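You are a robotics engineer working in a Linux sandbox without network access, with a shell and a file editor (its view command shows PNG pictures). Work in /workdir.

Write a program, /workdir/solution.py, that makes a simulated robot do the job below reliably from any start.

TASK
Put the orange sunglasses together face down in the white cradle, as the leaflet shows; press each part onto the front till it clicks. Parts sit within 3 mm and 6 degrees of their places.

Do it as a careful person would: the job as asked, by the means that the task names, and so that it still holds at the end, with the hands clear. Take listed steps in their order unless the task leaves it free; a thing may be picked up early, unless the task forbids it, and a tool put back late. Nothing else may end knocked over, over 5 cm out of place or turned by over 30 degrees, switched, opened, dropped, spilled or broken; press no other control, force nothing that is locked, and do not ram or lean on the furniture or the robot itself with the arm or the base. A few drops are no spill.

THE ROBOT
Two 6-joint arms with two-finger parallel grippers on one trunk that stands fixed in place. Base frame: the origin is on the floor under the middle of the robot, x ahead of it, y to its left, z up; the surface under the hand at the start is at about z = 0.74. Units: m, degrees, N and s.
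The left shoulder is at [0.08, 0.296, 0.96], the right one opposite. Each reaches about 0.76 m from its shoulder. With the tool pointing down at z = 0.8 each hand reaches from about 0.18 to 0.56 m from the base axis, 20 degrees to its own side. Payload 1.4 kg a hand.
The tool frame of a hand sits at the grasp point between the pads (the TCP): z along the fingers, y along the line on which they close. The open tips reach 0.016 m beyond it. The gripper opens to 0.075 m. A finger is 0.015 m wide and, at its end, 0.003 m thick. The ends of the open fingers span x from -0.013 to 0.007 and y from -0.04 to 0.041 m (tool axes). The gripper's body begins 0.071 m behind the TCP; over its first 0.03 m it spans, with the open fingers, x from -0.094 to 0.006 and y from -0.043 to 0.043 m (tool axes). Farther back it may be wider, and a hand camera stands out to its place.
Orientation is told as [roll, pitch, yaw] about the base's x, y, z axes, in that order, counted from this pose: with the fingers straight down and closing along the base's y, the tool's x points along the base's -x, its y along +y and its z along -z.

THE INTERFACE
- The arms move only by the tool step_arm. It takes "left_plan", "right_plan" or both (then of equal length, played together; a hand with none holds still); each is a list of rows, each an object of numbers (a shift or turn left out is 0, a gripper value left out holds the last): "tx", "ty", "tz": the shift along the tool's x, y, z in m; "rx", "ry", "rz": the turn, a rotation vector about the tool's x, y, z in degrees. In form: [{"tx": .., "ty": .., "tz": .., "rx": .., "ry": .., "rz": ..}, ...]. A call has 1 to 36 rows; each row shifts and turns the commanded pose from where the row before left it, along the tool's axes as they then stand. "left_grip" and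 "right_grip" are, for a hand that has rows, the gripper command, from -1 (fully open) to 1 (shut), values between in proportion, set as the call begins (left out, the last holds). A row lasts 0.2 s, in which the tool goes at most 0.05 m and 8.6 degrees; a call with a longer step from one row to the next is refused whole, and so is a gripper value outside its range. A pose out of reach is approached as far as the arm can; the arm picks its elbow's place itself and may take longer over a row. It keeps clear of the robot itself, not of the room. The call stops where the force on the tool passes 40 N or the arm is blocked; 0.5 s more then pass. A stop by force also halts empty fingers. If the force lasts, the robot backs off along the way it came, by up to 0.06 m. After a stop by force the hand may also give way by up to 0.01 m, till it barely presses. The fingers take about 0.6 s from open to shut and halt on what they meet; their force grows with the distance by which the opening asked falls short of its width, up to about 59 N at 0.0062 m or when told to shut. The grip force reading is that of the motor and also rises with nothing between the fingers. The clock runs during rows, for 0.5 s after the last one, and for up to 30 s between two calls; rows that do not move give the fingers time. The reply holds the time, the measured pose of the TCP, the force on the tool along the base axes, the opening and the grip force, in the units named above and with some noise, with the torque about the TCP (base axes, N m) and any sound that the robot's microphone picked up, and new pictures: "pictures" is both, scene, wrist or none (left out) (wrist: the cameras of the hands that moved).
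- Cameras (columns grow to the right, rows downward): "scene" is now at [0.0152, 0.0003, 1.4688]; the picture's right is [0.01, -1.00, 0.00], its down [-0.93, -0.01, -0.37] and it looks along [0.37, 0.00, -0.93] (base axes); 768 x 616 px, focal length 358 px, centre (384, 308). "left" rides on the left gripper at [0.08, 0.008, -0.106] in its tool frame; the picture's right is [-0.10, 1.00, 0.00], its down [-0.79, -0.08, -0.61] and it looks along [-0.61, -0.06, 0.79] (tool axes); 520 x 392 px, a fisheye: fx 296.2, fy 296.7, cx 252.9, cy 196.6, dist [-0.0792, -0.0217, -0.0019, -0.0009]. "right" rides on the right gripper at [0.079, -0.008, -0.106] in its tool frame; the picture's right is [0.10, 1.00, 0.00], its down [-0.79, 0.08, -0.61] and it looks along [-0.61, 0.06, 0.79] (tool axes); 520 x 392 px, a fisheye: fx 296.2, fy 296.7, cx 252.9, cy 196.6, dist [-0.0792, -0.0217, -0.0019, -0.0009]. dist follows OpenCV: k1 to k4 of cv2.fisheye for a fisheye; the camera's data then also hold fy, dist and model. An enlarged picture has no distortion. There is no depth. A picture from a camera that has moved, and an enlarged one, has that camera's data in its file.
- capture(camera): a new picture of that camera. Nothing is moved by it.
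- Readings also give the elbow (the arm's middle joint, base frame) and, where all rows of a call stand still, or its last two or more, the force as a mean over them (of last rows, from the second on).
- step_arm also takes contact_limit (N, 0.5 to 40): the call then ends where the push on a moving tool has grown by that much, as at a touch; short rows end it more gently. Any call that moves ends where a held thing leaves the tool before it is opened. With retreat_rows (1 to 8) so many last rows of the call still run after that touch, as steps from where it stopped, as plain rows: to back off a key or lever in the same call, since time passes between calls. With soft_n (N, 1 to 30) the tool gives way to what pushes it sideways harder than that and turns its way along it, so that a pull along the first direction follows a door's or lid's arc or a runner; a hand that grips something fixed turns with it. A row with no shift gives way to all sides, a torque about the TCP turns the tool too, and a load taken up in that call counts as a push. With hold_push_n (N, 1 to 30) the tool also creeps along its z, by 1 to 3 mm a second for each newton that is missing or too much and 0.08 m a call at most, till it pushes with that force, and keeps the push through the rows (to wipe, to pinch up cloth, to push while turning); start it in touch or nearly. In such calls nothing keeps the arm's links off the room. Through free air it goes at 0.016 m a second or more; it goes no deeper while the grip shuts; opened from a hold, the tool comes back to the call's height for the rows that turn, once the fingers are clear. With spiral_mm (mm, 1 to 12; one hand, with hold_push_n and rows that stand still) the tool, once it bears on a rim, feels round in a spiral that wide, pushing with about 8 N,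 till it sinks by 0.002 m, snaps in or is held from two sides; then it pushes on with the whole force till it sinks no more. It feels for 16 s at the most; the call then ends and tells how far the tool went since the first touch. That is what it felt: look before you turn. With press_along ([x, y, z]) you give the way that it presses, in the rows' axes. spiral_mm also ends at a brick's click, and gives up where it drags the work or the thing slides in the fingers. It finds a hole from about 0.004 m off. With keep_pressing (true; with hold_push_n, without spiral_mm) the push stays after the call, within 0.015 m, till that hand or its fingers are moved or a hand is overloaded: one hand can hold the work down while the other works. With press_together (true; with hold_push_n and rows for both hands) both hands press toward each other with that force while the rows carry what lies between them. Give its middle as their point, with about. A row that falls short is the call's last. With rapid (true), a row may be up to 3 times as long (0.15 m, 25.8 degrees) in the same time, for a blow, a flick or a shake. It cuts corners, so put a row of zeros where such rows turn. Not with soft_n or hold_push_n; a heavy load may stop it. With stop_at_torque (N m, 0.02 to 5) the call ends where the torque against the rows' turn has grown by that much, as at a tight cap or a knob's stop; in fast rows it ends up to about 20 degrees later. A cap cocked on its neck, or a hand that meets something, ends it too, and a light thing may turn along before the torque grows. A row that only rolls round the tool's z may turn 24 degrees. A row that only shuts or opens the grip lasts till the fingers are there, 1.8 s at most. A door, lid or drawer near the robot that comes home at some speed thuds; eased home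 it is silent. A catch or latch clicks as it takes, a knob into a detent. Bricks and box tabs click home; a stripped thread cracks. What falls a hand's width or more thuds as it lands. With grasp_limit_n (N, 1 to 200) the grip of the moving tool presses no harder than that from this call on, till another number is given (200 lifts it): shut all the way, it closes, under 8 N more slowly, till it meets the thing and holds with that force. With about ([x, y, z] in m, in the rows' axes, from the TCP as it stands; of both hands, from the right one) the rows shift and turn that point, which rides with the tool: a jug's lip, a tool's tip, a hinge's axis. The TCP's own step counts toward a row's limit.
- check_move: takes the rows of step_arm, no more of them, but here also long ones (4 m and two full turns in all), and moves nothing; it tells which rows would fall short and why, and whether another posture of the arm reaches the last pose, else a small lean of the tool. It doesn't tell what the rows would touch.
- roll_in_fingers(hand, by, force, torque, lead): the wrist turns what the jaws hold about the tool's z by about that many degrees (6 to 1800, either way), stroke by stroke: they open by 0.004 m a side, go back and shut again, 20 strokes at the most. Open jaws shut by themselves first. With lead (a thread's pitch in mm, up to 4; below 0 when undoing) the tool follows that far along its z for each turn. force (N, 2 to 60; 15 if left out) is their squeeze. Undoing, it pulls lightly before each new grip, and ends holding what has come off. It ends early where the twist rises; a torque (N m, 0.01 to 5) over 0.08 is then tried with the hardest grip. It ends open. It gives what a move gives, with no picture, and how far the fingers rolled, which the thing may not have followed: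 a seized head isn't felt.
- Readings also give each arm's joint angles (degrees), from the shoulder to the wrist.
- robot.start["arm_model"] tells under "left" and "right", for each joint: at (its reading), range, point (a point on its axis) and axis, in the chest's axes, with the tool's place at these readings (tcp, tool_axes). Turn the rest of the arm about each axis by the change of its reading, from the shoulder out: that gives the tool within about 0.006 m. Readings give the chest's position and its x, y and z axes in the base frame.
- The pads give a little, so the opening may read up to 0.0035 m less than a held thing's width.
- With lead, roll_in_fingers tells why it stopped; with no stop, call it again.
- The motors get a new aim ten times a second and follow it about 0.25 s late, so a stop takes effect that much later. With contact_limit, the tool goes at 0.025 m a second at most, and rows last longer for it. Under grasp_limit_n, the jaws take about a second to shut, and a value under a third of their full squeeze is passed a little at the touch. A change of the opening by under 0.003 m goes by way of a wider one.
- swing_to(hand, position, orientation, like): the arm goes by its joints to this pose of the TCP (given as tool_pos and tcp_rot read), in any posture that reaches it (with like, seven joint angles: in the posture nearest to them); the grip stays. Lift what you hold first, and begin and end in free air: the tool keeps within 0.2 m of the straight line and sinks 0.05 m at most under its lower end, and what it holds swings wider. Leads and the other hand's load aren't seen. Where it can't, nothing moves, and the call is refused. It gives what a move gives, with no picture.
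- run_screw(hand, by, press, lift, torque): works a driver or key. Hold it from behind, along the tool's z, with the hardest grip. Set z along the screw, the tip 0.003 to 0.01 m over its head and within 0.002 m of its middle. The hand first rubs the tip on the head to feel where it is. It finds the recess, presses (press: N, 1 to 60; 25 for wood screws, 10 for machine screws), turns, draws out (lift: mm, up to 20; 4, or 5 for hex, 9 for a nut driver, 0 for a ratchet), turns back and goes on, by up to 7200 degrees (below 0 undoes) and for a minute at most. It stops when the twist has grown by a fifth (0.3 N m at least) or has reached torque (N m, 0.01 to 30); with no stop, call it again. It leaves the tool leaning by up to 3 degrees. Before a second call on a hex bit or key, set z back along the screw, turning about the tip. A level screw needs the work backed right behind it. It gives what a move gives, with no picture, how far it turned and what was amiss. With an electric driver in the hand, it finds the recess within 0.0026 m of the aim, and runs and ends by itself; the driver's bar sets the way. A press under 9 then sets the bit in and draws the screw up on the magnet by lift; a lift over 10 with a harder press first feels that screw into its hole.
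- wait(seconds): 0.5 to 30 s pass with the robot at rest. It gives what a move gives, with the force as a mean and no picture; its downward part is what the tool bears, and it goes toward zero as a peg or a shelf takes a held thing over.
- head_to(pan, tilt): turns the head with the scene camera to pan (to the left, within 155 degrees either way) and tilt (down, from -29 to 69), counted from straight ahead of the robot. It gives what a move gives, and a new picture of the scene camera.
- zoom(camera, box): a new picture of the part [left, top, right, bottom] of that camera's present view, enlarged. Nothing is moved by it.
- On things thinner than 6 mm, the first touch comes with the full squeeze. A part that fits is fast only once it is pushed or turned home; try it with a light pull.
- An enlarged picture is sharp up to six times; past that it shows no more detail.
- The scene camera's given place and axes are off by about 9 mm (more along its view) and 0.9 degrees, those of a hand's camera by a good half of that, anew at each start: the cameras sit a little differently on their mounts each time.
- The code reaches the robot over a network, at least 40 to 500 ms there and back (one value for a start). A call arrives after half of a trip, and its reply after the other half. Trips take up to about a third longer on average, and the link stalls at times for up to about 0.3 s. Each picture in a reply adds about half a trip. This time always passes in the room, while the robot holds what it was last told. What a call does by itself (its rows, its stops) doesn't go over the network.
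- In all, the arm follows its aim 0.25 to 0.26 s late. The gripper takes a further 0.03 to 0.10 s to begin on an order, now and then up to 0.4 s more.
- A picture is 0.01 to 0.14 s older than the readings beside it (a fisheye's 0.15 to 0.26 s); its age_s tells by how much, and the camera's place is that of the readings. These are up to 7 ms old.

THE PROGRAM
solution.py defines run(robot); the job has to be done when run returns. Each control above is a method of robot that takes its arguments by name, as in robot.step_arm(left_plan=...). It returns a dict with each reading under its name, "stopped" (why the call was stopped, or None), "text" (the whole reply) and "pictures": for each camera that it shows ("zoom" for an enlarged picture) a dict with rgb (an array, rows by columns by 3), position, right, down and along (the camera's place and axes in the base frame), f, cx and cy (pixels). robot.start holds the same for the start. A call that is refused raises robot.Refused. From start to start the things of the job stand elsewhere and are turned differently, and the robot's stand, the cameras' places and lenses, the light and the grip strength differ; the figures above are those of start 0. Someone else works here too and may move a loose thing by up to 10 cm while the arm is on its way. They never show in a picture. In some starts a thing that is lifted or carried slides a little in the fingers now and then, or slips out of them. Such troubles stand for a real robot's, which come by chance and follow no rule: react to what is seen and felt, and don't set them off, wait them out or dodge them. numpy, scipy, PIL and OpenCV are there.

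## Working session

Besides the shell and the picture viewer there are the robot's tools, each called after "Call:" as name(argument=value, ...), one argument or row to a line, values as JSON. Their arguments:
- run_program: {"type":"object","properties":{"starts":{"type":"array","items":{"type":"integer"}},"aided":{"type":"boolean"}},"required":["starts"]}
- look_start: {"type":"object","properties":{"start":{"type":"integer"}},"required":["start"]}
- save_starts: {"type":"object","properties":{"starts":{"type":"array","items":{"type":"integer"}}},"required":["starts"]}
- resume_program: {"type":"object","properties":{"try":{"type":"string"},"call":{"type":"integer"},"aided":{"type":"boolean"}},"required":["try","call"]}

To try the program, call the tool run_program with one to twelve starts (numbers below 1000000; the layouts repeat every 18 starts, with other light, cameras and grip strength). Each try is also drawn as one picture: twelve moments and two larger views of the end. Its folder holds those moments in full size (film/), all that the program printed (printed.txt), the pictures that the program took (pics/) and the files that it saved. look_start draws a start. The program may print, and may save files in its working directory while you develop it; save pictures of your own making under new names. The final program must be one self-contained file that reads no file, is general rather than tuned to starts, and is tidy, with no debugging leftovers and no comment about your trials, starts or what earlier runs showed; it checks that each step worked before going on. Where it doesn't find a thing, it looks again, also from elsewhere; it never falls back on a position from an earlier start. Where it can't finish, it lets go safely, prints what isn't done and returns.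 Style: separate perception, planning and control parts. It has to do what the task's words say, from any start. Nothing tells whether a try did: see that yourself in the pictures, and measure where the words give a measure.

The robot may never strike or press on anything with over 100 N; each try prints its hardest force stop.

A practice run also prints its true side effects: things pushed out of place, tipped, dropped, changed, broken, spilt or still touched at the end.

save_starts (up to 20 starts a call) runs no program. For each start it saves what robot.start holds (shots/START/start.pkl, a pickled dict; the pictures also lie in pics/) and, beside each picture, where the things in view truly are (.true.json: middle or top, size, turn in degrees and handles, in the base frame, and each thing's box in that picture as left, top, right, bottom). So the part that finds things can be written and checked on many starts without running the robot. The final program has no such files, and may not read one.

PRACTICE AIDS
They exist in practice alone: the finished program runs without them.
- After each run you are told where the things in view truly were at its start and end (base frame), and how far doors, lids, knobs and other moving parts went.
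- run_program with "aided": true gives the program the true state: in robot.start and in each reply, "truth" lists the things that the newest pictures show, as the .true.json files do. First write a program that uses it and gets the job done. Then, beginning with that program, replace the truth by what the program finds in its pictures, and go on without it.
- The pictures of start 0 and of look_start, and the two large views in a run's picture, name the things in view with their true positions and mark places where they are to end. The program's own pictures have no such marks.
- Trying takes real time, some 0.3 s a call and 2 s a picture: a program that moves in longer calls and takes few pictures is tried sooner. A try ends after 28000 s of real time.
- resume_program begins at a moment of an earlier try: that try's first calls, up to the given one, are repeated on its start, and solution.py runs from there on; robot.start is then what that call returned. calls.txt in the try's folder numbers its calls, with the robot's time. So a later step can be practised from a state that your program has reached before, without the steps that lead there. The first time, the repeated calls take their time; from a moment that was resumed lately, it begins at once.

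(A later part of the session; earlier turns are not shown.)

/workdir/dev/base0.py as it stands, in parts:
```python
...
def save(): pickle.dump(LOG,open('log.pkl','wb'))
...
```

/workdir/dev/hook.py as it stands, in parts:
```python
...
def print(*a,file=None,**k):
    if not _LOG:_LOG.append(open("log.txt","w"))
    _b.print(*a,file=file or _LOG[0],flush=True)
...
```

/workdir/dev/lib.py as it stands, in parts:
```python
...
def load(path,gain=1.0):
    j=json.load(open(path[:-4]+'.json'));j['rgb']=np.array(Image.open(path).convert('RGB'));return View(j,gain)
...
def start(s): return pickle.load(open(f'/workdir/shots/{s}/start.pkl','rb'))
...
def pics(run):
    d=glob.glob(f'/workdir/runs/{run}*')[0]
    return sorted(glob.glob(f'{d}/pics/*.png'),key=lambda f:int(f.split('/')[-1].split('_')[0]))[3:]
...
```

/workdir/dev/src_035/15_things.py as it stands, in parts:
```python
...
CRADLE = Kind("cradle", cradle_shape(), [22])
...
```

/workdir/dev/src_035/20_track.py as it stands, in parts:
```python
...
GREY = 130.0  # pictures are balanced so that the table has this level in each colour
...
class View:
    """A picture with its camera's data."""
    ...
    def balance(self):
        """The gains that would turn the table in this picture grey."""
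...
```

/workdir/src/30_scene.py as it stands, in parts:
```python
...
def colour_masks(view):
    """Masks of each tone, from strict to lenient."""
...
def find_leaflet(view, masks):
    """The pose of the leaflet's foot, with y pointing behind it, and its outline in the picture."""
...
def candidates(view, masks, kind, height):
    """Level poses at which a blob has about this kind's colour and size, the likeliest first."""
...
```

Call:
run_program(
  starts=[73,76,83,84,87,82,85,86],
)

```text
start 73: the program ran to its end; ended at 947 s after 447 calls; force stops 0; side effects: none; picture: runs/036_start73/film.png
truly, at the start (base frame, m): frame front middle [0.438, 0.137, 0.771], turned -70.0 degrees; sun lens middle [0.233, 0.176, 0.766], turned -97.0 degrees; sun lens middle [0.222, 0.087, 0.766], turned -97.0 degrees; nose pad middle [0.359, -0.325, 0.746], turned 134.0 degrees; brow bar middle [0.248, -0.066, 0.746], turned -55.0 degrees; temple arm middle [0.453, -0.165, 0.82], turned -82.0 degrees; temple arm middle [0.461, -0.224, 0.82], turned -82.0 degrees; lens holder middle [0.227, 0.132, 0.752], turned -97.0 degrees; temple holder middle [0.466, -0.193, 0.75], turned -82.0 degrees; frame rest middle [0.435, 0.136, 0.752], turned -70.0 degrees; leaflet middle [0.671, -0.031, 0.873], turned -85.0 degrees
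truly, at the end (base frame, m): frame front middle [0.36, -0.05, 0.769], turned -90.0 degrees; sun lens middle [0.357, -0.085, 0.767], turned -87.0 degrees; sun lens middle [0.357, -0.016, 0.767], turned 89.0 degrees; nose pad middle [0.362, -0.05, 0.773], turned -90.0 degrees; brow bar middle [0.383, -0.05, 0.773], turned 90.0 degrees; temple arm middle [0.363, 0.017, 0.836], turned -90.0 degrees; temple arm middle [0.363, -0.118, 0.836], turned -90.0 degrees; head block middle [0.317, 0.7, 0.766], turned -90.0 degrees; temple bar middle [0.385, 0.68, 0.748], turned -90.0 degrees; temple bar middle [0.439, 0.68, 0.748], turned -90.0 degrees; tier beam middle [0.262, 0.779, 0.752], turned -90.0 degrees; temple bar middle [0.493, 0.68, 0.748], turned -90.0 degrees; lens holder middle [0.227, 0.132, 0.752], turned -97.0 degrees; temple holder middle [0.466, -0.193, 0.75], turned -82.0 degrees; grooved bar middle [0.385, 0.855, 0.747], turned -90.0 degrees

start 76: the program ran to its end; ended at 660 s after 334 calls; force stops 0; side effects: none; picture: runs/036_start76/film.png
truly, at the start (base frame, m): frame front middle [0.485, 0.251, 0.771], turned -56.0 degrees; sun lens middle [0.252, 0.279, 0.766], turned -88.0 degrees; sun lens middle [0.256, 0.189, 0.766], turned -88.0 degrees; nose pad middle [0.348, -0.143, 0.746], turned 25.0 degrees; brow bar middle [0.547, 0.054, 0.746], turned 73.0 degrees; temple arm middle [0.48, -0.109, 0.82], turned -84.0 degrees; temple arm middle [0.487, -0.168, 0.82], turned -84.0 degrees; lens holder middle [0.254, 0.234, 0.752], turned -88.0 degrees; frame rest middle [0.483, 0.249, 0.752], turned -56.0 degrees; temple holder middle [0.492, -0.138, 0.75], turned -84.0 degrees; leaflet middle [0.71, 0.139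, 0.873], turned -81.0 degrees
truly, at the end (base frame, m): frame front middle [0.41, 0.101, 0.769], turned -90.0 degrees; sun lens middle [0.407, 0.066, 0.767], turned -91.0 degrees; sun lens middle [0.407, 0.135, 0.767], turned -92.0 degrees; nose pad middle [0.412, 0.101, 0.773], turned -91.0 degrees; brow bar middle [0.433, 0.101, 0.773], turned -90.0 degrees; temple arm middle [0.413, 0.168, 0.836], turned -90.0 degrees; temple arm middle [0.412, 0.033, 0.836], turned -91.0 degrees; lens holder middle [0.254, 0.234, 0.752], turned -88.0 degrees; frame rest middle [0.483, 0.249, 0.752], turned -56.0 degrees

start 83: the program ran to its end; ended at 1265 s after 654 calls; force stops 0; side effects: none; picture: runs/036_start83/film.png
truly, at the start (base frame, m): frame front middle [0.528, 0.248, 0.771], turned -90.0 degrees; sun lens middle [0.424, 0.413, 0.766], turned -99.0 degrees; sun lens middle [0.41, 0.324, 0.766], turned -99.0 degrees; nose pad middle [0.554, 0.13, 0.746], turned 43.0 degrees; brow bar middle [0.322, 0.237, 0.746], turned -169.0 degrees; temple arm middle [0.498, -0.07, 0.82], turned -108.0 degrees; temple arm middle [0.479, -0.127, 0.82], turned -108.0 degrees; lens holder middle [0.417, 0.369, 0.752], turned -99.0 degrees; frame rest middle [0.525, 0.248, 0.752], turned -90.0 degrees; temple holder middle [0.497, -0.102, 0.75], turned -108.0 degrees
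truly, at the end (base frame, m): frame front middle [0.332, 0.079, 0.747], turned -84.0 degrees; sun lens middle [0.333, 0.045, 0.745], turned 95.0 degrees; sun lens middle [0.325, 0.113, 0.745], turned -86.0 degrees; nose pad middle [0.334, 0.079, 0.751], turned -83.0 degrees; brow bar middle [0.355, 0.082, 0.751], turned 96.0 degrees; temple arm middle [0.328, 0.146, 0.814], turned -83.0 degrees; temple arm middle [0.54, -0.16, 0.756], turned 162.0 degrees; lens holder middle [0.417, 0.369, 0.752], turned -99.0 degrees; head block middle [0.367, 0.85, 0.766], turned -90.0 degrees

start 84: the program ran to its end; ended at 24 s after 18 calls; force stops 0; side effects: none; picture: runs/036_start84/film.png
truly, at the start (base frame, m): frame front middle [0.446, 0.255, 0.771], turned -122.0 degrees; sun lens middle [0.277, 0.285, 0.766], turned -94.0 degrees; sun lens middle [0.271, 0.195, 0.766], turned -94.0 degrees; nose pad middle [0.22, -0.011, 0.746], turned 178.0 degrees; brow bar middle [0.476, -0.071, 0.746], turned -128.0 degrees; temple arm middle [0.37, -0.153, 0.82], turned -86.0 degrees; temple arm middle [0.374, -0.213, 0.82], turned -86.0 degrees; lens holder middle [0.274, 0.24, 0.752], turned -94.0 degrees; frame rest middle [0.443, 0.256, 0.752], turned -122.0 degrees; temple holder middle [0.381, -0.182, 0.75], turned -86.0 degrees; leaflet middle [0.659, 0.125, 0.873], turned -95.0 degrees
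truly, at the end (base frame, m): frame front middle [0.446, 0.255, 0.771], turned -122.0 degrees; sun lens middle [0.277, 0.285, 0.766], turned -94.0 degrees; sun lens middle [0.271, 0.195, 0.766], turned -94.0 degrees; nose pad middle [0.22, -0.011, 0.746], turned 178.0 degrees; brow bar middle [0.476, -0.071, 0.746], turned -128.0 degrees; temple arm middle [0.37, -0.153, 0.82], turned -86.0 degrees; temple arm middle [0.374, -0.213, 0.82], turned -86.0 degrees; lens holder middle [0.274, 0.24, 0.752], turned -94.0 degrees; head block middle [0.317, 0.8, 0.766], turned -90.0 degrees; frame rest middle [0.443, 0.256, 0.752], turned -122.0 degrees; temple bar middle [0.385, 0.78, 0.748], turned -90.0 degrees; temple holder middle [0.381, -0.182, 0.75], turned -86.0 degrees; temple bar middle [0.439, 0.78, 0.748], turned -90.0 degrees; tier beam middle [0.262, 0.879, 0.752], turned -90.0 degrees; temple bar middle [0.493, 0.78, 0.748], turned -90.0 degrees

start 87: the program ran to its end; ended at 21 s after 18 calls; force stops 0; side effects: none; picture: runs/036_start87/film.png
truly, at the start (base frame, m): frame front middle [0.537, 0.211, 0.771], turned -93.0 degrees; sun lens middle [0.391, 0.308, 0.766], turned -114.0 degrees; sun lens middle [0.354, 0.225, 0.766], turned -114.0 degrees; nose pad middle [0.323, 0.124, 0.746], turned 19.0 degrees; brow bar middle [0.295, -0.02, 0.746], turned -145.0 degrees; temple arm middle [0.499, -0.115, 0.82], turned -73.0 degrees; temple arm middle [0.517, -0.172, 0.82], turned -73.0 degrees; lens holder middle [0.373, 0.266, 0.752], turned -114.0 degrees; frame rest middle [0.534, 0.211, 0.752], turned -93.0 degrees; leaflet middle [0.713, 0.04, 0.873], turned -91.0 degrees; temple holder middle [0.516, -0.141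, 0.75], turned -73.0 degrees
truly, at the end (base frame, m): frame front middle [0.537, 0.211, 0.771], turned -93.0 degrees; sun lens middle [0.391, 0.308, 0.766], turned -114.0 degrees; sun lens middle [0.354, 0.225, 0.766], turned -114.0 degrees; nose pad middle [0.323, 0.124, 0.746], turned 19.0 degrees; brow bar middle [0.295, -0.02, 0.746], turned -145.0 degrees; temple arm middle [0.499, -0.115, 0.82], turned -73.0 degrees; temple arm middle [0.517, -0.172, 0.82], turned -73.0 degrees; lens holder middle [0.373, 0.266, 0.752], turned -114.0 degrees; head block middle [0.367, 0.8, 0.766], turned -90.0 degrees; temple bar middle [0.435, 0.78, 0.748], turned -90.0 degrees; temple bar middle [0.489, 0.78, 0.748], turned -90.0 degrees

start 82: the program ran to its end; ended at 640 s after 346 calls; force stops 0; side effects: none; picture: runs/036_start82/film.png
truly, at the start (base frame, m): frame front middle [0.578, 0.262, 0.771], turned -72.0 degrees; sun lens middle [0.434, 0.251, 0.766], turned -76.0 degrees; sun lens middle [0.455, 0.164, 0.766], turned -76.0 degrees; nose pad middle [0.495, -0.347, 0.746], turned 16.0 degrees; brow bar middle [0.383, -0.209, 0.746], turned -134.0 degrees; temple arm middle [0.602, -0.173, 0.82], turned -84.0 degrees; temple arm middle [0.609, -0.233, 0.82], turned -84.0 degrees; lens holder middle [0.445, 0.208, 0.752], turned -76.0 degrees; head block middle [0.467, 0.75, 0.766], turned -90.0 degrees; frame rest middle [0.575, 0.261, 0.752], turned -72.0 degrees; temple bar middle [0.535, 0.73, 0.748], turned -90.0 degrees
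truly, at the end (base frame, m): frame front middle [0.51, 0.001, 0.769], turned -90.0 degrees; sun lens middle [0.507, -0.033, 0.767], turned -88.0 degrees; sun lens middle [0.507, 0.036, 0.767], turned -90.0 degrees; nose pad middle [0.512, 0.001, 0.773], turned -90.0 degrees; brow bar middle [0.533, 0.001, 0.773], turned -90.0 degrees; temple arm middle [0.513, 0.069, 0.836], turned -91.0 degrees; temple arm middle [0.513, -0.066, 0.836], turned -90.0 degrees; head block middle [0.467, 0.75, 0.766], turned -90.0 degrees; lens holder middle [0.445, 0.208, 0.752], turned -76.0 degrees; tier beam middle [0.412, 0.829, 0.752], turned -90.0 degrees; temple bar middle [0.535, 0.73, 0.748], turned -90.0 degrees

start 85: the program ran to its end; ended at 32 s after 18 calls; force stops 0; side effects: none; picture: runs/036_start85/film.png
truly, at the start (base frame, m): frame front middle [0.519, 0.207, 0.771], turned -80.0 degrees; sun lens middle [0.361, 0.191, 0.766], turned -127.0 degrees; sun lens middle [0.306, 0.119, 0.766], turned -127.0 degrees; nose pad middle [0.345, -0.06, 0.746], turned -49.0 degrees; brow bar middle [0.661, -0.301, 0.746], turned 27.0 degrees; temple arm middle [0.492, -0.185, 0.82], turned -100.0 degrees; temple arm middle [0.481, -0.244, 0.82], turned -100.0 degrees; lens holder middle [0.334, 0.155, 0.752], turned -127.0 degrees; frame rest middle [0.516, 0.207, 0.752], turned -80.0 degrees; temple holder middle [0.495, -0.216, 0.75], turned -100.0 degrees
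truly, at the end (base frame, m): frame front middle [0.519, 0.207, 0.771], turned -80.0 degrees; sun lens middle [0.361, 0.191, 0.766], turned -127.0 degrees; sun lens middle [0.306, 0.119, 0.766], turned -127.0 degrees; nose pad middle [0.345, -0.06, 0.746], turned -49.0 degrees; brow bar middle [0.661, -0.301, 0.746], turned 27.0 degrees; temple arm middle [0.492, -0.185, 0.82], turned -100.0 degrees; temple arm middle [0.481, -0.244, 0.82], turned -100.0 degrees; head block middle [0.417, 0.75, 0.766], turned -90.0 degrees; temple bar middle [0.485, 0.73, 0.748], turned -90.0 degrees; tier beam middle [0.362, 0.829, 0.752], turned -90.0 degrees; lens holder middle [0.334, 0.155, 0.752], turned -127.0 degrees; temple holder middle [0.495, -0.216, 0.75], turned -100.0 degrees; temple bar middle [0.539, 0.73, 0.748], turned -90.0 degrees

start 86: the program ran to its end; ended at 660 s after 341 calls; force stops 0; side effects: none; picture: runs/036_start86/film.png
truly, at the start (base frame, m): frame front middle [0.463, 0.416, 0.771], turned -102.0 degrees; sun lens middle [0.277, 0.355, 0.766], turned -56.0 degrees; sun lens middle [0.327, 0.28, 0.766], turned -56.0 degrees; nose pad middle [0.254, 0.066, 0.746], turned -107.0 degrees; brow bar middle [0.3, -0.073, 0.746], turned 141.0 degrees; temple arm middle [0.445, -0.052, 0.82], turned -99.0 degrees; temple arm middle [0.436, -0.112, 0.82], turned -99.0 degrees; lens holder middle [0.302, 0.318, 0.752], turned -56.0 degrees; frame rest middle [0.46, 0.417, 0.752], turned -102.0 degrees; temple holder middle [0.45, -0.083, 0.75], turned -99.0 degrees; leaflet middle [0.698, 0.152, 0.873], turned -80.0 degrees
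truly, at the end (base frame, m): frame front middle [0.41, 0.149, 0.769], turned -90.0 degrees; sun lens middle [0.407, 0.115, 0.767], turned 91.0 degrees; sun lens middle [0.407, 0.184, 0.767], turned 89.0 degrees; nose pad middle [0.412, 0.149, 0.773], turned -90.0 degrees; brow bar middle [0.433, 0.149, 0.773], turned -90.0 degrees; temple arm middle [0.413, 0.217, 0.836], turned -89.0 degrees; temple arm middle [0.413, 0.082, 0.836], turned -90.0 degrees; lens holder middle [0.302, 0.318, 0.752], turned -56.0 degrees; frame rest middle [0.46, 0.417, 0.752], turned -102.0 degrees
```

```bash
cd /workdir; for s in 84 87 85; do echo == $s; cat runs/036_start$s/log.txt | cut -c1-200; cat runs/036_start$s/printed.txt; done; python3 dev/brief.py 036 | cut -c1-330
```

```text
== 84
Stopped, as the cradle or the leaflet is not to be seen. Not fitted: front, right lens, left lens, nose pad, brow bar, left temple, right temple.
== 87
Stopped, as the cradle or the leaflet is not to be seen. Not fitted: front, right lens, left lens, nose pad, brow bar, left temple, right temple.
== 85
Stopped, as the cradle or the leaflet is not to be seen. Not fitted: front, right lens, left lens, nose pad, brow bar, left temple, right temple.

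##### 036_start73
 [32 f15] front left 0 0 0 : sssL(-0.1,1.8,2.1)  2x(0.2,0.1,7.1) 1x(0.2,-0.1,1.9) G0.1 2x(-0.4,0.4,5.4) D1.7 1x(-0.4,0.8,1.4)  7x(0.3,0.6,5.4) D1.5 1x(-0.3,0.7,1.4) front ['-0.5', '0.3'] 
 [83 f57] right lens left -10 0 26 (312.0,128.0,740.0 yaw 150.0: sssL(0.1,-0.5,0.3) 
 [99 f61] right lens right 0 90 0 : sssL(-1.3,0.,0.7)  4x(-0.4,0.2,4.) D1.7 F5 P11! H0.7 
 [141 f96] left lens left -15 180 30 (312.0,128.0,740.0 yaw 0.0: sssL(-0.1,-0.7,0.5) 
 [159 f100] left lens left 0 -90 0 : sssL(0.3,-0.,0.7)  4x(0.5,-0.1,4.5) D1.4 F3 P8! H1.2 
 [196 f137] nose pad right 0 180 18 (310.4,127.2,740.0 yaw 60.0: ssS-1.1 ssL(0.1,-1.8,0.7) 
 [217 f142] nose pad right 0 0 0 : ssS-0.5 sssL(-0.,-0.2,2.4)  2x(0.9,0.8,10.7) 1x(1.1,-0.2,3.6) G2.2 7x(-0.1,0.1,8.6) D0.8! POP  H0.3 F2 P9 P15 P22 P27 F5 P11 P15 P22 P26 F3! 
 [294 f213] brow bar right 0 -90 18 (304.0,-228.0,740.0 yaw 60.0: sssL(-0.2,-0.3,1.) 
 [312 f217] brow bar right 0 90 0 : sssL(-0.5,0.1,-1.1)  3x(0.8,-0.2,10.7) 1x(0.5,0.3,4.1) G1.7 3x(0.4,0.1,8.9) D0.5! H6.5 check [ 0.7 -0.7 -0.1] True 
 [352 f265] left temple right 10 0 7 : sssL(-0.3,-2.,-2.1)  2x(-0.3,0.2,13.5)  1x(0.,0.1,10.8) G-1.8  5x(0.7,0.1,11.3) D1.0 1x(0.1,0.4,3.4) P3 P11! H1.8 
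 [397 f324] right temple right 10 0 7 : ssssL(-0.4,1.6,1.)  2x(0.1,0.4,14.6)  1x(0.3,-0.3,10.6) G-1.6  2x(-0.3,-0.2,12.1) D3.5 1x(-0.,-1.5,7.2)  3x(-0.3,0.5,12.5) D0.2 1x(-0.6,-0.1,2.6) P3 P14! H2.0 check [ 0.5 -0.2  0.2] True 
##### 036_start76
 [33 f16] front left 0 0 0 : sssL(-0.,-0.4,1.5)  2x(0.3,0.6,7.3) 1x(-0.,0.2,2.) G-0.0 2x(0.2,-0.2,4.1) D1.4 1x(-0.2,0.2,0.6) front ['-0.4', '-0.'] 
 [66 f41] right lens left 0 -90 0 : sssL(0.2,-0.,0.5)  4x(-0.2,0.3,4.5) D1.6 F3 P9! H0.7 
 [102 f76] left lens left 0 -90 0 : sssL(0.4,-0.1,0.4)  6x(0.1,0.4,4.7) D1.1 F5! H1.5 
 [141 f119] nose pad right 30 0 21 : ssS-1.2 ssL(0.,1.8,0.5)  2x(0.2,0.4,11.5) 1x(-0.3,1.2,5.1) G0.7 1x(-0.2,-0.2,7.) D0.9! H0.2 
 [175 f151] brow bar left 0 -90 29 (304.0,-52.0,740.0 yaw 0.0: sssL(0.7,0.7,1.7) 
 [192 f157] brow bar left 0 -90 0 : sssL(0.7,0.1,1.5)  3x(-0.5,0.,11.1) 1x(-1.4,-0.5,3.8) G2.0 3x(-0.,0.4,8.) D2.1 1x(-0.6,-0.1,1.3) F3! H3.8 check [-0.9 -0.7 -0.3] True 
 [240 f215] left temple left 45 0 36 : sssL(-0.6,-1.1,-3.1)  2x(-0.9,-0.6,13.7)  1x(1.7,7.4,11.1) G-2.1  4x(-0.3,-0.3,10.6) D1.1 1x(0.2,0.5,3.8) P3 P12! H1.5 
 [285 f268] right temple right 20 0 14 : sssL(0.1,1.4,-0.5)  2x(-0.3,0.2,13.8)  1x(-0.6,0.3,11.7) G-2.7  2x(0.2,-0.3,11.6) D3.9 1x(1.1,-1.2,7.3)  3x(0.2,0.6,11.1) D0.3 1x(-0.7,0.2,3.) P2 P9! H1.0 check [ 0.5 -0.1 -0.4] True 
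##### 036_start82
 [33 f20] front left 20 0 17 : sssL(-0.1,1.4,0.9)  3x(-0.5,0.9,8.9) 1x(-0.6,0.7,2.2) G-0.2 1x(0.1,0.1,3.1) D1.2 1x(-0.3,0.5,-0.) front ['-0.4', '-0.8'] 
 [67 f45] right lens left 25 -90 29 : sssL(2.,-0.1,1.8)  8x(-0.2,1.1,4.4) D2.2 F4 P6! H0.8 
 [116 f96] left lens left 20 -90 16 : sssL(-0.6,-0.,-0.4)  5x(0.4,0.1,5.2) D0.6 F4 P11! H0.7 
 [159 f138] nose pad right 20 0 23 : ssS-4.6 ssL(0.1,1.3,0.)  2x(-0.2,-0.4,9.7) 1x(-1.,0.8,3.9) G1.9 6x(-0.9,-0.1,9.6) D0.4! H0.1 
 [208 f190] brow bar right 35 90 27 : sssL(-0.4,0.,1.2)  3x(-0.9,1.5,11.4) 1x(-0.4,1.,4.3) G1.5 5x(0.2,-0.8,8.5) D0.4! H5.9 check [-0.  -1.3 -0.4] True 
 [252 f248] left temple right 40 0 30 : sssL(0.2,-1.8,-0.8)  2x(1.5,3.,13.6)  1x(1.2,3.8,10.3) G-1.3  6x(-0.2,0.1,12.2) D2.0 1x(0.,0.6,5.6) P2 P5! H1.3 
 [299 f309] right temple right 20 0 18 : ssssL(0.2,-2.3,0.)  2x(-0.,0.6,13.9)  1x(-0.4,0.9,12.1) G-3.1  5x(-0.6,-0.3,10.9) D1.3 1x(-0.9,0.8,4.) P2 P7! H1.3 check [0.2 0.2 0. ] True 
##### 036_start83
 [33 f15] front left 5 0 5 : sssssL(-0.1,1.1,0.5)  2x(-0.4,0.5,7.7) 1x(-0.7,0.6,2.) G-0.0 4x(-0.4,-0.3,4.8) D1.4 1x(-0.6,-0.,0.7) front ['-0.6', '-0.'] 
 [73 f46] right lens left 0 -90 0 : sssssL(1.3,0.1,2.7)  3x(0.5,0.1,4.2) D3.5 F6! H1.1 
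 [112 f81] left lens left 0 -90 0 : ssssL(-1.1,0.1,1.)  5x(0.4,0.4,6.2) D2.1 F12 P18 P24 F12 P15 P24 P29 Hinf Hinf ** [165 f133] the left lens didn't click 
 [171 f138] left lens left 0 -90 0 : sssss** [184 f144] the fingers missed the lens 
 [190 f149] left lens left 0 -90 0 : sssss** [202 f155] the fingers missed the lens 
 [208 f160] left lens left 0 -90 0 : sssss** [222 f166] the fingers missed the lens 
 [228 f167] left lens left 5 -90 12 : sssL(-1.1,-0.1,1.3)  7x(-0.5,-0.4,3.9) D1.7 F4 P11! H1.3 
 [272 f214] nose pad left 15 180 24 (338.4,-63.2,740.0 yaw 120.0: ssS-1.1 ssL(-0.1,-1.3,0.4) 
 [292 f219] nose pad left 0 0 0 : ssS1.5 ssL(-0.,0.9,2.4)  2x(0.5,0.4,9.8) 1x(0.8,-0.3,3.9) G1.9 6x(0.5,-0.2,9.4) D1.9! H0.3 
 [338 f271] brow bar left 0 -90 0 : ssssL(-1.3,0.,-0.4)  3x(0.3,-0.4,10.7) 1x(0.1,-0.4,4.3) G1.5 2x(0.2,-0.1,8.2) D1.5 1x(-0.6,-0.5,0.7) F4! H2.9 check [-0.8 -0.6 -0.4] True 
 [385 f324] left temple left 35 0 26 : sssL(-0.,-0.,0.7)  1x(-0.3,2.4,15.6) L(-0.1,0.,-1.8) 1x(-0.5,4.9,7.4) G1.6  2x(0.4,0.2,12.3) D-0.2 1x(0.3,-0.2,2.4) P3 P12! H1.9 
 [421 f369] right temple right 20 0 14 : sssL(0.1,0.3,-0.7)  8x(0.1,0.3,19.2)  1x(-0.2,1.1,19.1) G-10.1  4x(-0.7,-0.1,12.3) D3.1 1x(-0.7,-0.2,6.8)  8x(0.3,-1.9,12.1) D4.1 1x(1.3,-3.1,7.4)  7x(0.5,0.1,10.6) D4.0 1x(1.2,-0.1,7.3)  8x(1.2,-1.8,9.2) D3.9 1x(0.9,-2.8,7.7)  2x(-0.5,2.3,16.5)  1x(-0.1,2.3,9.3) G-0.3  8x(-1.6,0.7,13.7) 
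 [595 f655] right temple right 20 0 38 : ** [598 f659] the temple is not where it was 
 [604 f664] right temple right 20 0 64 : ** [607 f668] the temple is not where it was 
 [613 f673] right temple right 20 0 88 : ** [616 f677] the temple is not where it was 
 [622 f682] right temple right 20 0 113 : ** [624 f684] the temple is not where it was 
 [630 f689] right temple right 15 0 137 : ** [632 f691] the temple is not where it was 
 [638 f696] right temple right 30 0 142 : ** [641 f700] the temple is not where it was 
 [647 f705] right temple right 30 0 166 : ** [650 f709] the temple is not where it was 
   Stopped, as the temple is not where it was. Not fitted: right temple.
##### 036_start84
   Stopped, as the cradle or the leaflet is not to be seen. Not fitted: front, right lens, left lens, nose pad, brow bar, left temple, right temple.
##### 036_start85
   Stopped, as the cradle or the leaflet is not to be seen. Not fitted: front, right lens, left lens, nose pad, brow bar, left temple, right temple.
##### 036_start86
 [33 f15] front left 0 0 0 : sssL(-0.,-1.3,0.1)  2x(0.9,0.,7.6) 1x(0.2,-0.6,2.1) G-0.1 2x(-0.1,0.1,4.7) D0.0 1x(-0.9,-0.3,-0.8) front ['-1.', '-0.5'] 
 [65 f40] right lens left 0 -90 0 : sssL(0.1,-0.1,-0.2)  4x(0.2,-0.1,4.8) D1.2 F4! H0.5 
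 [102 f75] left lens left 0 90 0 : sssL(-0.2,0.1,0.5)  3x(0.1,-0.1,4.9) D1.9 F6! H0.5 
 [138 f108] nose pad left -10 0 26 (342.4,-15.2,740.0 yaw 120.0: ssS2.7 ssL(-0.2,3.6,0.6) 
 [159 f113] nose pad left 0 0 0 : ssS2.3 ssL(-0.2,-0.5,-0.1)  1x(0.5,0.4,11.4) 1x(0.8,-0.4,4.2) G1.6 2x(-0.,-0.1,9.4) D0.9! H0.2 
 [194 f145] brow bar left 5 90 4 : sssL(-0.2,0.,0.6)  3x(0.4,-0.4,9.4) 1x(0.9,-0.2,6.8) G-1.0 2x(-0.3,0.5,8.5) D1.4 1x(-0.7,-0.2,0.4) F4! H0.4 check [ 0.6 -0.   0.1] True 
 [240 f197] left temple left 25 0 19 : sssL(0.4,-0.4,-1.4)  1x(-0.9,2.4,16.7)  1x(-0.9,1.8,9.5) G-0.5  3x(0.1,-0.2,11.5) D0.5 1x(1.,0.3,2.7) P3! H1.8 
 [276 f242] right temple right 30 0 21 : sssL(-0.3,-1.1,0.2)  2x(0.5,1.3,14.5)  1x(1.1,0.9,9.) G0.0  4x(0.5,0.1,10.1) D1.1 1x(-0.4,-0.1,3.6) P3 P7! H1.9 check [1.9 0.1 0.2] True slide [ 0.4 -0.6  0.2] 3.8 8.3 slide [ 0.3 -0.6  0.3] 3.9 10.9 slide [ 0.3 -0.7  0.3] 3.7 10.4 slide [ 0.3 -0.6  0.3] 3.7 9.7 slide [ 0.3 -0.7  0.3] 3.5
##### 036_start87
   Stopped, as the cradle or the leaflet is not to be seen. Not fitted: front, right lens, left lens, nose pad, brow bar, left temple, right temple.
```

```bash
cd /workdir; for s in 84 85 87; do ls runs/036_start$s/pics | grep png | tr '\n' ' '; echo; done; python3 - <<'EOF'
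exec(open('/workdir/dev/lib.py').read())
ims=[]
for s in (84,85,87):
    for p in [p for p in pics(f'036_start{s}') if 'scene' in p]:
        v=load(p);b=v.balance();v=load(p,b);m=colour_masks(v);lf,h=find_leaflet(v,m)
        print(s,os.path.basename(p),b.round(2),lf is not None,len(candidates(v,m,CRADLE,CRADLE.rests[0])))
    p=[p for p in pics(f'036_start{s}') if 'scene' in p][0]
    ims.append(np.array(Image.open(p).convert('RGB'))[:420,130:650])
Image.fromarray(np.hstack(ims)).save('pics/t1.png')
EOF
```

```text
000_left.png 000_right.png 000_scene.png 004_scene.png 005_zoom.png 006_zoom.png 007_zoom.png 008_scene.png 009_zoom.png 010_zoom.png 011_scene.png 012_zoom.png 013_zoom.png 014_scene.png 015_zoom.png 016_zoom.png 017_scene.png 018_zoom.png 019_zoom.png 
000_left.png 000_right.png 000_scene.png 004_scene.png 005_zoom.png 006_zoom.png 007_zoom.png 008_scene.png 009_zoom.png 010_zoom.png 011_scene.png 012_zoom.png 013_zoom.png 014_scene.png 015_zoom.png 016_zoom.png 017_scene.png 018_zoom.png 019_zoom.png 
000_left.png 000_right.png 000_scene.png 004_scene.png 005_zoom.png 006_zoom.png 007_zoom.png 008_scene.png 009_zoom.png 010_zoom.png 011_scene.png 012_zoom.png 013_zoom.png 014_scene.png 015_zoom.png 016_zoom.png 017_scene.png 018_zoom.png 019_zoom.png 
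84 004_scene.png [0.59 0.66 0.69] False 9
84 008_scene.png [0.59 0.66 0.69] False 9
84 011_scene.png [0.59 0.66 0.7 ] False 6
84 014_scene.png [0.59 0.66 0.69] False 7
84 017_scene.png [0.59 0.66 0.69] False 8
85 004_scene.png [0.72 0.77 0.79] False 12
85 008_scene.png [0.73 0.77 0.79] False 10
85 011_scene.png [0.72 0.77 0.79] False 10
85 014_scene.png [0.73 0.77 0.79] False 11
85 017_scene.png [0.73 0.77 0.8 ] False 11
87 004_scene.png [0.65 0.69 0.72] False 14
87 008_scene.png [0.67 0.71 0.74] False 9
87 011_scene.png [0.66 0.7  0.74] False 10
87 014_scene.png [0.67 0.71 0.74] False 8
87 017_scene.png [0.66 0.71 0.74] False 12
```

View /workdir/pics/t1.png

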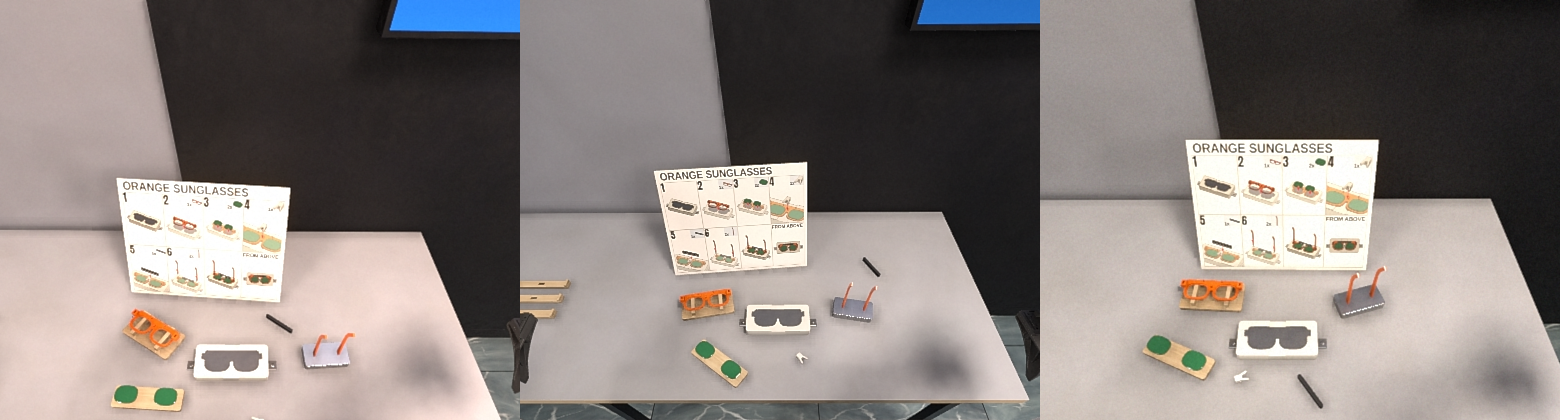

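Call:
save_starts(
  starts=[1000,1001,1002,1003,1004,1005,1006,1007,1008,1009,1010,1011,1012,1013,1014,1015,1016,1017,1018,1019],
)

```text
shots/1000: start.pkl, pics/000_scene.true.json, pics/000_right.true.json, pics/000_left.true.json
shots/1001: start.pkl, pics/000_scene.true.json, pics/000_right.true.json, pics/000_left.true.json
shots/1002: start.pkl, pics/000_scene.true.json, pics/000_right.true.json, pics/000_left.true.json
shots/1003: start.pkl, pics/000_scene.true.json, pics/000_right.true.json, pics/000_left.true.json
shots/1004: start.pkl, pics/000_scene.true.json, pics/000_right.true.json, pics/000_left.true.json
shots/1005: start.pkl, pics/000_scene.true.json, pics/000_right.true.json, pics/000_left.true.json
shots/1006: start.pkl, pics/000_scene.true.json, pics/000_right.true.json, pics/000_left.true.json
shots/1007: start.pkl, pics/000_scene.true.json, pics/000_right.true.json, pics/000_left.true.json
shots/1008: start.pkl, pics/000_scene.true.json, pics/000_right.true.json, pics/000_left.true.json
shots/1009: start.pkl, pics/000_scene.true.json, pics/000_right.true.json, pics/000_left.true.json
shots/1010: start.pkl, pics/000_scene.true.json, pics/000_right.true.json, pics/000_left.true.json
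shots/1011: start.pkl, pics/000_scene.true.json, pics/000_right.true.json, pics/000_left.true.json
shots/1012: start.pkl, pics/000_scene.true.json, pics/000_right.true.json, pics/000_left.true.json
shots/1013: start.pkl, pics/000_scene.true.json, pics/000_right.true.json, pics/000_left.true.json
shots/1014: start.pkl, pics/000_scene.true.json, pics/000_right.true.json, pics/000_left.true.json
shots/1015: start.pkl, pics/000_scene.true.json, pics/000_right.true.json, pics/000_left.true.json
shots/1016: start.pkl, pics/000_scene.true.json, pics/000_right.true.json, pics/000_left.true.json
shots/1017: start.pkl, pics/000_scene.true.json, pics/000_right.true.json, pics/000_left.true.json
shots/1018: start.pkl, pics/000_scene.true.json, pics/000_right.true.json, pics/000_left.true.json
shots/1019: start.pkl, pics/000_scene.true.json, pics/000_right.true.json, pics/000_left.true.json
```

Call:
save_starts(
  starts=[1020,1021,1022,1023,1024,1025,1026,1027,1028,1029,1030,1031,1032,1033,1034,1035,1036,1037,1038,1039],
)

```text
shots/1020: start.pkl, pics/000_scene.true.json, pics/000_right.true.json, pics/000_left.true.json
shots/1021: start.pkl, pics/000_scene.true.json, pics/000_right.true.json, pics/000_left.true.json
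shots/1022: start.pkl, pics/000_scene.true.json, pics/000_right.true.json, pics/000_left.true.json
shots/1023: start.pkl, pics/000_scene.true.json, pics/000_right.true.json, pics/000_left.true.json
shots/1024: start.pkl, pics/000_scene.true.json, pics/000_right.true.json, pics/000_left.true.json
shots/1025: start.pkl, pics/000_scene.true.json, pics/000_right.true.json, pics/000_left.true.json
shots/1026: start.pkl, pics/000_scene.true.json, pics/000_right.true.json, pics/000_left.true.json
shots/1027: start.pkl, pics/000_scene.true.json, pics/000_right.true.json, pics/000_left.true.json
shots/1028: start.pkl, pics/000_scene.true.json, pics/000_right.true.json, pics/000_left.true.json
shots/1029: start.pkl, pics/000_scene.true.json, pics/000_right.true.json, pics/000_left.true.json
shots/1030: start.pkl, pics/000_scene.true.json, pics/000_right.true.json, pics/000_left.true.json
shots/1031: start.pkl, pics/000_scene.true.json, pics/000_right.true.json, pics/000_left.true.json
shots/1032: start.pkl, pics/000_scene.true.json, pics/000_right.true.json, pics/000_left.true.json
shots/1033: start.pkl, pics/000_scene.true.json, pics/000_right.true.json, pics/000_left.true.json
shots/1034: start.pkl, pics/000_scene.true.json, pics/000_right.true.json, pics/000_left.true.json
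shots/1035: start.pkl, pics/000_scene.true.json, pics/000_right.true.json, pics/000_left.true.json
shots/1036: start.pkl, pics/000_scene.true.json, pics/000_right.true.json, pics/000_left.true.json
shots/1037: start.pkl, pics/000_scene.true.json, pics/000_right.true.json, pics/000_left.true.json
shots/1038: start.pkl, pics/000_scene.true.json, pics/000_right.true.json, pics/000_left.true.json
shots/1039: start.pkl, pics/000_scene.true.json, pics/000_right.true.json, pics/000_left.true.json
```

Call:
save_starts(
  starts=[1040,1041,1042,1043,1044,1045,1046,1047,1048,1049,1050,1051,1052,1053,1054,1055,1056,1057,1058,1059],
)

```text
shots/1040: start.pkl, pics/000_scene.true.json, pics/000_right.true.json, pics/000_left.true.json
shots/1041: start.pkl, pics/000_scene.true.json, pics/000_right.true.json, pics/000_left.true.json
shots/1042: start.pkl, pics/000_scene.true.json, pics/000_right.true.json, pics/000_left.true.json
shots/1043: start.pkl, pics/000_scene.true.json, pics/000_right.true.json, pics/000_left.true.json
shots/1044: start.pkl, pics/000_scene.true.json, pics/000_right.true.json, pics/000_left.true.json
shots/1045: start.pkl, pics/000_scene.true.json, pics/000_right.true.json, pics/000_left.true.json
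shots/1046: start.pkl, pics/000_scene.true.json, pics/000_right.true.json, pics/000_left.true.json
shots/1047: start.pkl, pics/000_scene.true.json, pics/000_right.true.json, pics/000_left.true.json
shots/1048: start.pkl, pics/000_scene.true.json, pics/000_right.true.json, pics/000_left.true.json
shots/1049: start.pkl, pics/000_scene.true.json, pics/000_right.true.json, pics/000_left.true.json
shots/1050: start.pkl, pics/000_scene.true.json, pics/000_right.true.json, pics/000_left.true.json
shots/1051: start.pkl, pics/000_scene.true.json, pics/000_right.true.json, pics/000_left.true.json
shots/1052: start.pkl, pics/000_scene.true.json, pics/000_right.true.json, pics/000_left.true.json
shots/1053: start.pkl, pics/000_scene.true.json, pics/000_right.true.json, pics/000_left.true.json
shots/1054: start.pkl, pics/000_scene.true.json, pics/000_right.true.json, pics/000_left.true.json
shots/1055: start.pkl, pics/000_scene.true.json, pics/000_right.true.json, pics/000_left.true.json
shots/1056: start.pkl, pics/000_scene.true.json, pics/000_right.true.json, pics/000_left.true.json
shots/1057: start.pkl, pics/000_scene.true.json, pics/000_right.true.json, pics/000_left.true.json
shots/1058: start.pkl, pics/000_scene.true.json, pics/000_right.true.json, pics/000_left.true.json
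shots/1059: start.pkl, pics/000_scene.true.json, pics/000_right.true.json, pics/000_left.true.json
```

```bash
cd /workdir; ls shots | wc -l; cat > /tmp/expo.py <<'EOF'
exec(open('/workdir/dev/lib.py').read())
rows=[]
for s in sorted(map(int,os.listdir('shots'))):
    st=start(s);r=[s]
    for c in ('scene','left','right'):
        v=View(st['pictures'][c])
        try: r.append(np.round(GREY/v.balance()).astype(int))
        except Exception: r.append(np.zeros(3,int))
    rows.append(r)
for r in sorted(rows,key=lambda r:r[1].sum()): print(*r)
EOF
python3 /tmp/expo.py 2>/dev/null
```

```text
78
1005 [94 92 94] [139 126 122] [127 122 125]
1 [105  97  95] [124 110 105] [131 123 123]
1038 [111 100  95] [116 106 102] [120 114 117]
1015 [105  99 103] [119 113 117] [119 117 127]
9 [104 100 106] [119 116 120] [119 116 121]
1002 [111 106 108] [119 111 109] [111 111 116]
1021 [111 109 108] [126 121 120] [136 128 127]
1007 [118 108 105] [124 114 109] [117 115 115]
1043 [115 109 110] [137 137 143] [147 137 135]
1034 [116 110 111] [124 119 122] [136 136 139]
1000 [115 113 117] [144 139 142] [113 111 117]
1008 [109 111 125] [123 123 131] [131 130 140]
17 [123 116 112] [144 134 131] [123 119 119]
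10 [124 116 114] [150 140 137] [155 147 144]
1011 [121 116 117] [125 116 112] [114 105 105]
1029 [121 116 117] [157 146 144] [142 138 139]
1039 [110 116 128] [116 116 125] [118 119 127]
1045 [118 116 121] [106 104 109] [121 117 122]
1053 [119 116 120] [119 116 119] [122 112 112]
1017 [126 117 113] [138 130 131] [157 147 148]
12 [129 115 115] [131 120 120] [112 105 107]
1022 [120 118 123] [125 120 122] [121 115 117]
16 [120 119 123] [133 131 135] [131 129 133]
1026 [119 117 126] [122 120 126] [107 106 112]
1046 [123 119 121] [133 121 118] [113 111 113]
1049 [122 121 121] [154 149 147] [126 124 125]
14 [127 119 122] [118 111 114] [132 121 122]
1028 [123 121 124] [136 137 140] [97 95 99]
1035 [126 120 122] [164 151 150] [140 132 135]
1048 [120 121 127] [115 114 119] [124 123 129]
1020 [126 122 121] [134 123 121] [108 105 110]
1027 [127 120 122] [125 124 130] [107 102 105]
1032 [127 121 123] [135 127 128] [117 114 119]
5 [127 122 123] [130 122 124] [140 129 129]
11 [125 122 126] [121 117 120] [106 103 107]
1004 [120 121 132] [151 152 157] [112 113 118]
1041 [127 126 121] [122 123 125] [115 112 111]
1058 [126 123 127] [141 133 132] [117 112 114]
1044 [127 121 129] [131 129 137] [102 101 107]
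1055 [136 124 121] [132 126 124] [126 118 118]
1003 [136 124 122] [155 141 140] [156 142 138]
1016 [139 124 119] [156 150 149] [136 122 117]
1056 [132 125 125] [135 128 128] [134 133 136]
0 [133 127 124] [136 125 121] [141 132 129]
1009 [127 128 133] [133 126 126] [116 112 113]
13 [137 129 125] [136 126 117] [135 131 128]
1059 [144 127 121] [135 129 129] [138 132 135]
1033 [145 129 123] [140 142 146] [128 120 119]
1042 [141 129 128] [135 125 125] [159 150 152]
1050 [142 131 125] [142 136 131] [131 128 129]
1023 [131 133 139] [140 136 142] [139 140 150]
4 [139 134 133] [126 133 139] [111 122 126]
1012 [142 134 131] [156 146 141] [148 135 130]
1001 [150 132 126] [132 127 128] [124 121 125]
1052 [134 133 142] [119 117 126] [158 153 158]
2 [139 133 139] [146 142 147] [155 143 143]
1014 [145 139 132] [150 140 137] [168 155 147]
1030 [142 135 139] [149 143 143] [151 146 151]
1047 [141 136 140] [126 126 135] [115 111 115]
1037 [135 138 147] [147 146 154] [136 136 144]
1006 [149 140 137] [145 141 140] [162 155 154]
1036 [139 139 149] [107 107 113] [136 139 148]
8 [142 142 145] [125 122 123] [142 142 146]
1024 [156 142 134] [153 139 132] [133 123 117]
1031 [147 146 148] [146 149 157] [140 137 139]
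1013 [144 147 153] [175 169 169] [155 150 149]
1051 [138 148 158] [153 147 145] [122 119 122]
3 [149 147 151] [147 138 132] [124 120 123]
1010 [151 146 151] [142 136 140] [119 118 125]
7 [158 147 148] [151 141 139] [142 141 145]
1018 [154 150 153] [165 159 160] [156 151 152]
1019 [164 154 148] [161 152 151] [176 168 164]
15 [159 157 161] [144 148 157] [158 150 153]
1054 [169 157 160] [164 156 158] [186 185 195]
6 [165 162 171] [171 171 179] [151 141 145]
1040 [175 163 161] [152 137 131] [161 154 153]
1057 [184 168 158] [205 190 180] [186 182 179]
1025 [174 169 169] [160 153 152] [181 157 149]
```

```bash
cd /workdir; cat > /tmp/expo2.py <<'EOF'
exec(open('/workdir/dev/lib.py').read())
seen=set();rows=[]
for d in sorted(glob.glob('runs/0[23][0-9]_start*'))[::-1]:
    s=d.split('start')[1]
    if s in seen or not os.path.exists(d+'/pics/004_scene.png'): continue
    seen.add(s)
    r=[int(s)]+[np.round(GREY/load(f'{d}/pics/{n}.png').balance()).astype(int) for n in ('000_scene','004_scene','000_left','000_right')]
    rows.append(r)
for r in sorted(rows,key=lambda r:r[2].sum()): print(*r)
EOF
python3 /tmp/expo2.py 2>/dev/null
```

```text
73 [119 111 113] [128 121 123] [124 119 123] [130 119 118]
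30 [127 124 121] [132 127 123] [119 116 114] [125 118 114]
45 [121 118 123] [128 124 130] [116 114 120] [129 123 130]
83 [117 112 118] [131 125 131] [135 125 127] [155 151 165]
43 [116 109 111] [134 126 128] [131 124 124] [129 137 149]
55 [128 123 122] [135 129 128] [117 117 120] [120 113 112]
62 [127 120 115] [139 131 124] [140 130 125] [146 139 135]
86 [119 126 132] [125 133 139] [122 117 115] [112 117 124]
37 [132 123 121] [139 130 128] [114 107 104] [147 132 128]
35 [138 123 122] [144 128 127] [121 118 120] [99 95 98]
52 [131 127 130] [135 131 134] [151 150 156] [102 103 109]
33 [136 129 134] [138 131 135] [133 125 128] [118 117 123]
70 [141 132 128] [145 136 132] [140 137 134] [112 110 108]
29 [131 123 121] [145 136 134] [141 131 129] [139 136 141]
36 [135 134 142] [137 136 144] [140 135 142] [118 113 119]
76 [143 134 132] [146 137 135] [153 142 136] [140 135 132]
58 [136 134 133] [141 139 138] [143 131 127] [116 108 105]
56 [139 134 129] [149 143 139] [137 133 132] [130 125 122]
60 [146 139 136] [152 144 142] [164 153 152] [127 119 117]
63 [147 135 136] [156 143 144] [143 133 134] [138 131 135]
34 [140 137 143] [149 146 153] [160 159 172] [122 122 132]
32 [152 141 140] [157 146 145] [136 130 131] [133 122 121]
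31 [145 144 151] [154 153 159] [154 150 156] [145 146 154]
59 [150 137 132] [173 158 153] [143 134 127] [167 157 152]
85 [174 164 160] [180 170 165] [170 166 166] [181 175 174]
87 [192 180 173] [201 189 181] [160 150 143] [174 161 152]
84 [214 191 182] [221 198 189] [169 153 140] [152 137 132]
```

```bash
cd /workdir; python3 - <<'EOF'
exec(open('/workdir/dev/lib.py').read())
ims=[]
for s in ('036_start84','036_start85','036_start87','035_start59','036_start73'):
    p=[p for p in pics(s) if 'scene' in p][0]
    v0=load(p);b=v0.balance();v=load(p,b);m=colour_masks(v)
    r,g,bl=cv2.split(cv2.GaussianBlur(v.rgb,(0,0),1.5));w=(r-bl)/(r+bl+13)
    a=np.hstack([np.clip(v.rgb,0,255).astype(np.uint8)[120:460,180:560],cv2.applyColorMap(np.clip(128+w*1500,0,255).astype(np.uint8),cv2.COLORMAP_JET)[120:460,180:560,::-1]])
    ims.append(a)
    print(s,v0.rgb[200:290:15,300:400:33].reshape(-1,3).astype(int)[:8].tolist())
ims.append(ims[0]*0)
Image.fromarray(np.vstack([np.hstack(ims[i:i+2]) for i in (0,2,4)])).save('pics/t1.png')
EOF
```

```text
036_start84 [[254, 254, 254], [255, 255, 247], [255, 255, 255], [250, 249, 241], [255, 255, 254], [254, 253, 246], [254, 253, 254], [255, 255, 255]]
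036_start85 [[255, 240, 223], [253, 241, 225], [255, 255, 248], [147, 129, 109], [194, 177, 160], [222, 204, 184], [255, 249, 232], [167, 171, 135]]
036_start87 [[255, 253, 241], [255, 255, 249], [247, 230, 202], [235, 214, 187], [255, 254, 237], [246, 234, 212], [244, 227, 209], [247, 244, 230]]
035_start59 [[247, 225, 208], [250, 226, 211], [239, 222, 206], [66, 86, 58], [243, 220, 203], [202, 180, 163], [250, 229, 212], [250, 228, 212]]
036_start73 [[103, 98, 101], [216, 201, 191], [217, 201, 190], [214, 198, 187], [99, 95, 99], [230, 215, 204], [146, 100, 82], [216, 201, 186]]
```

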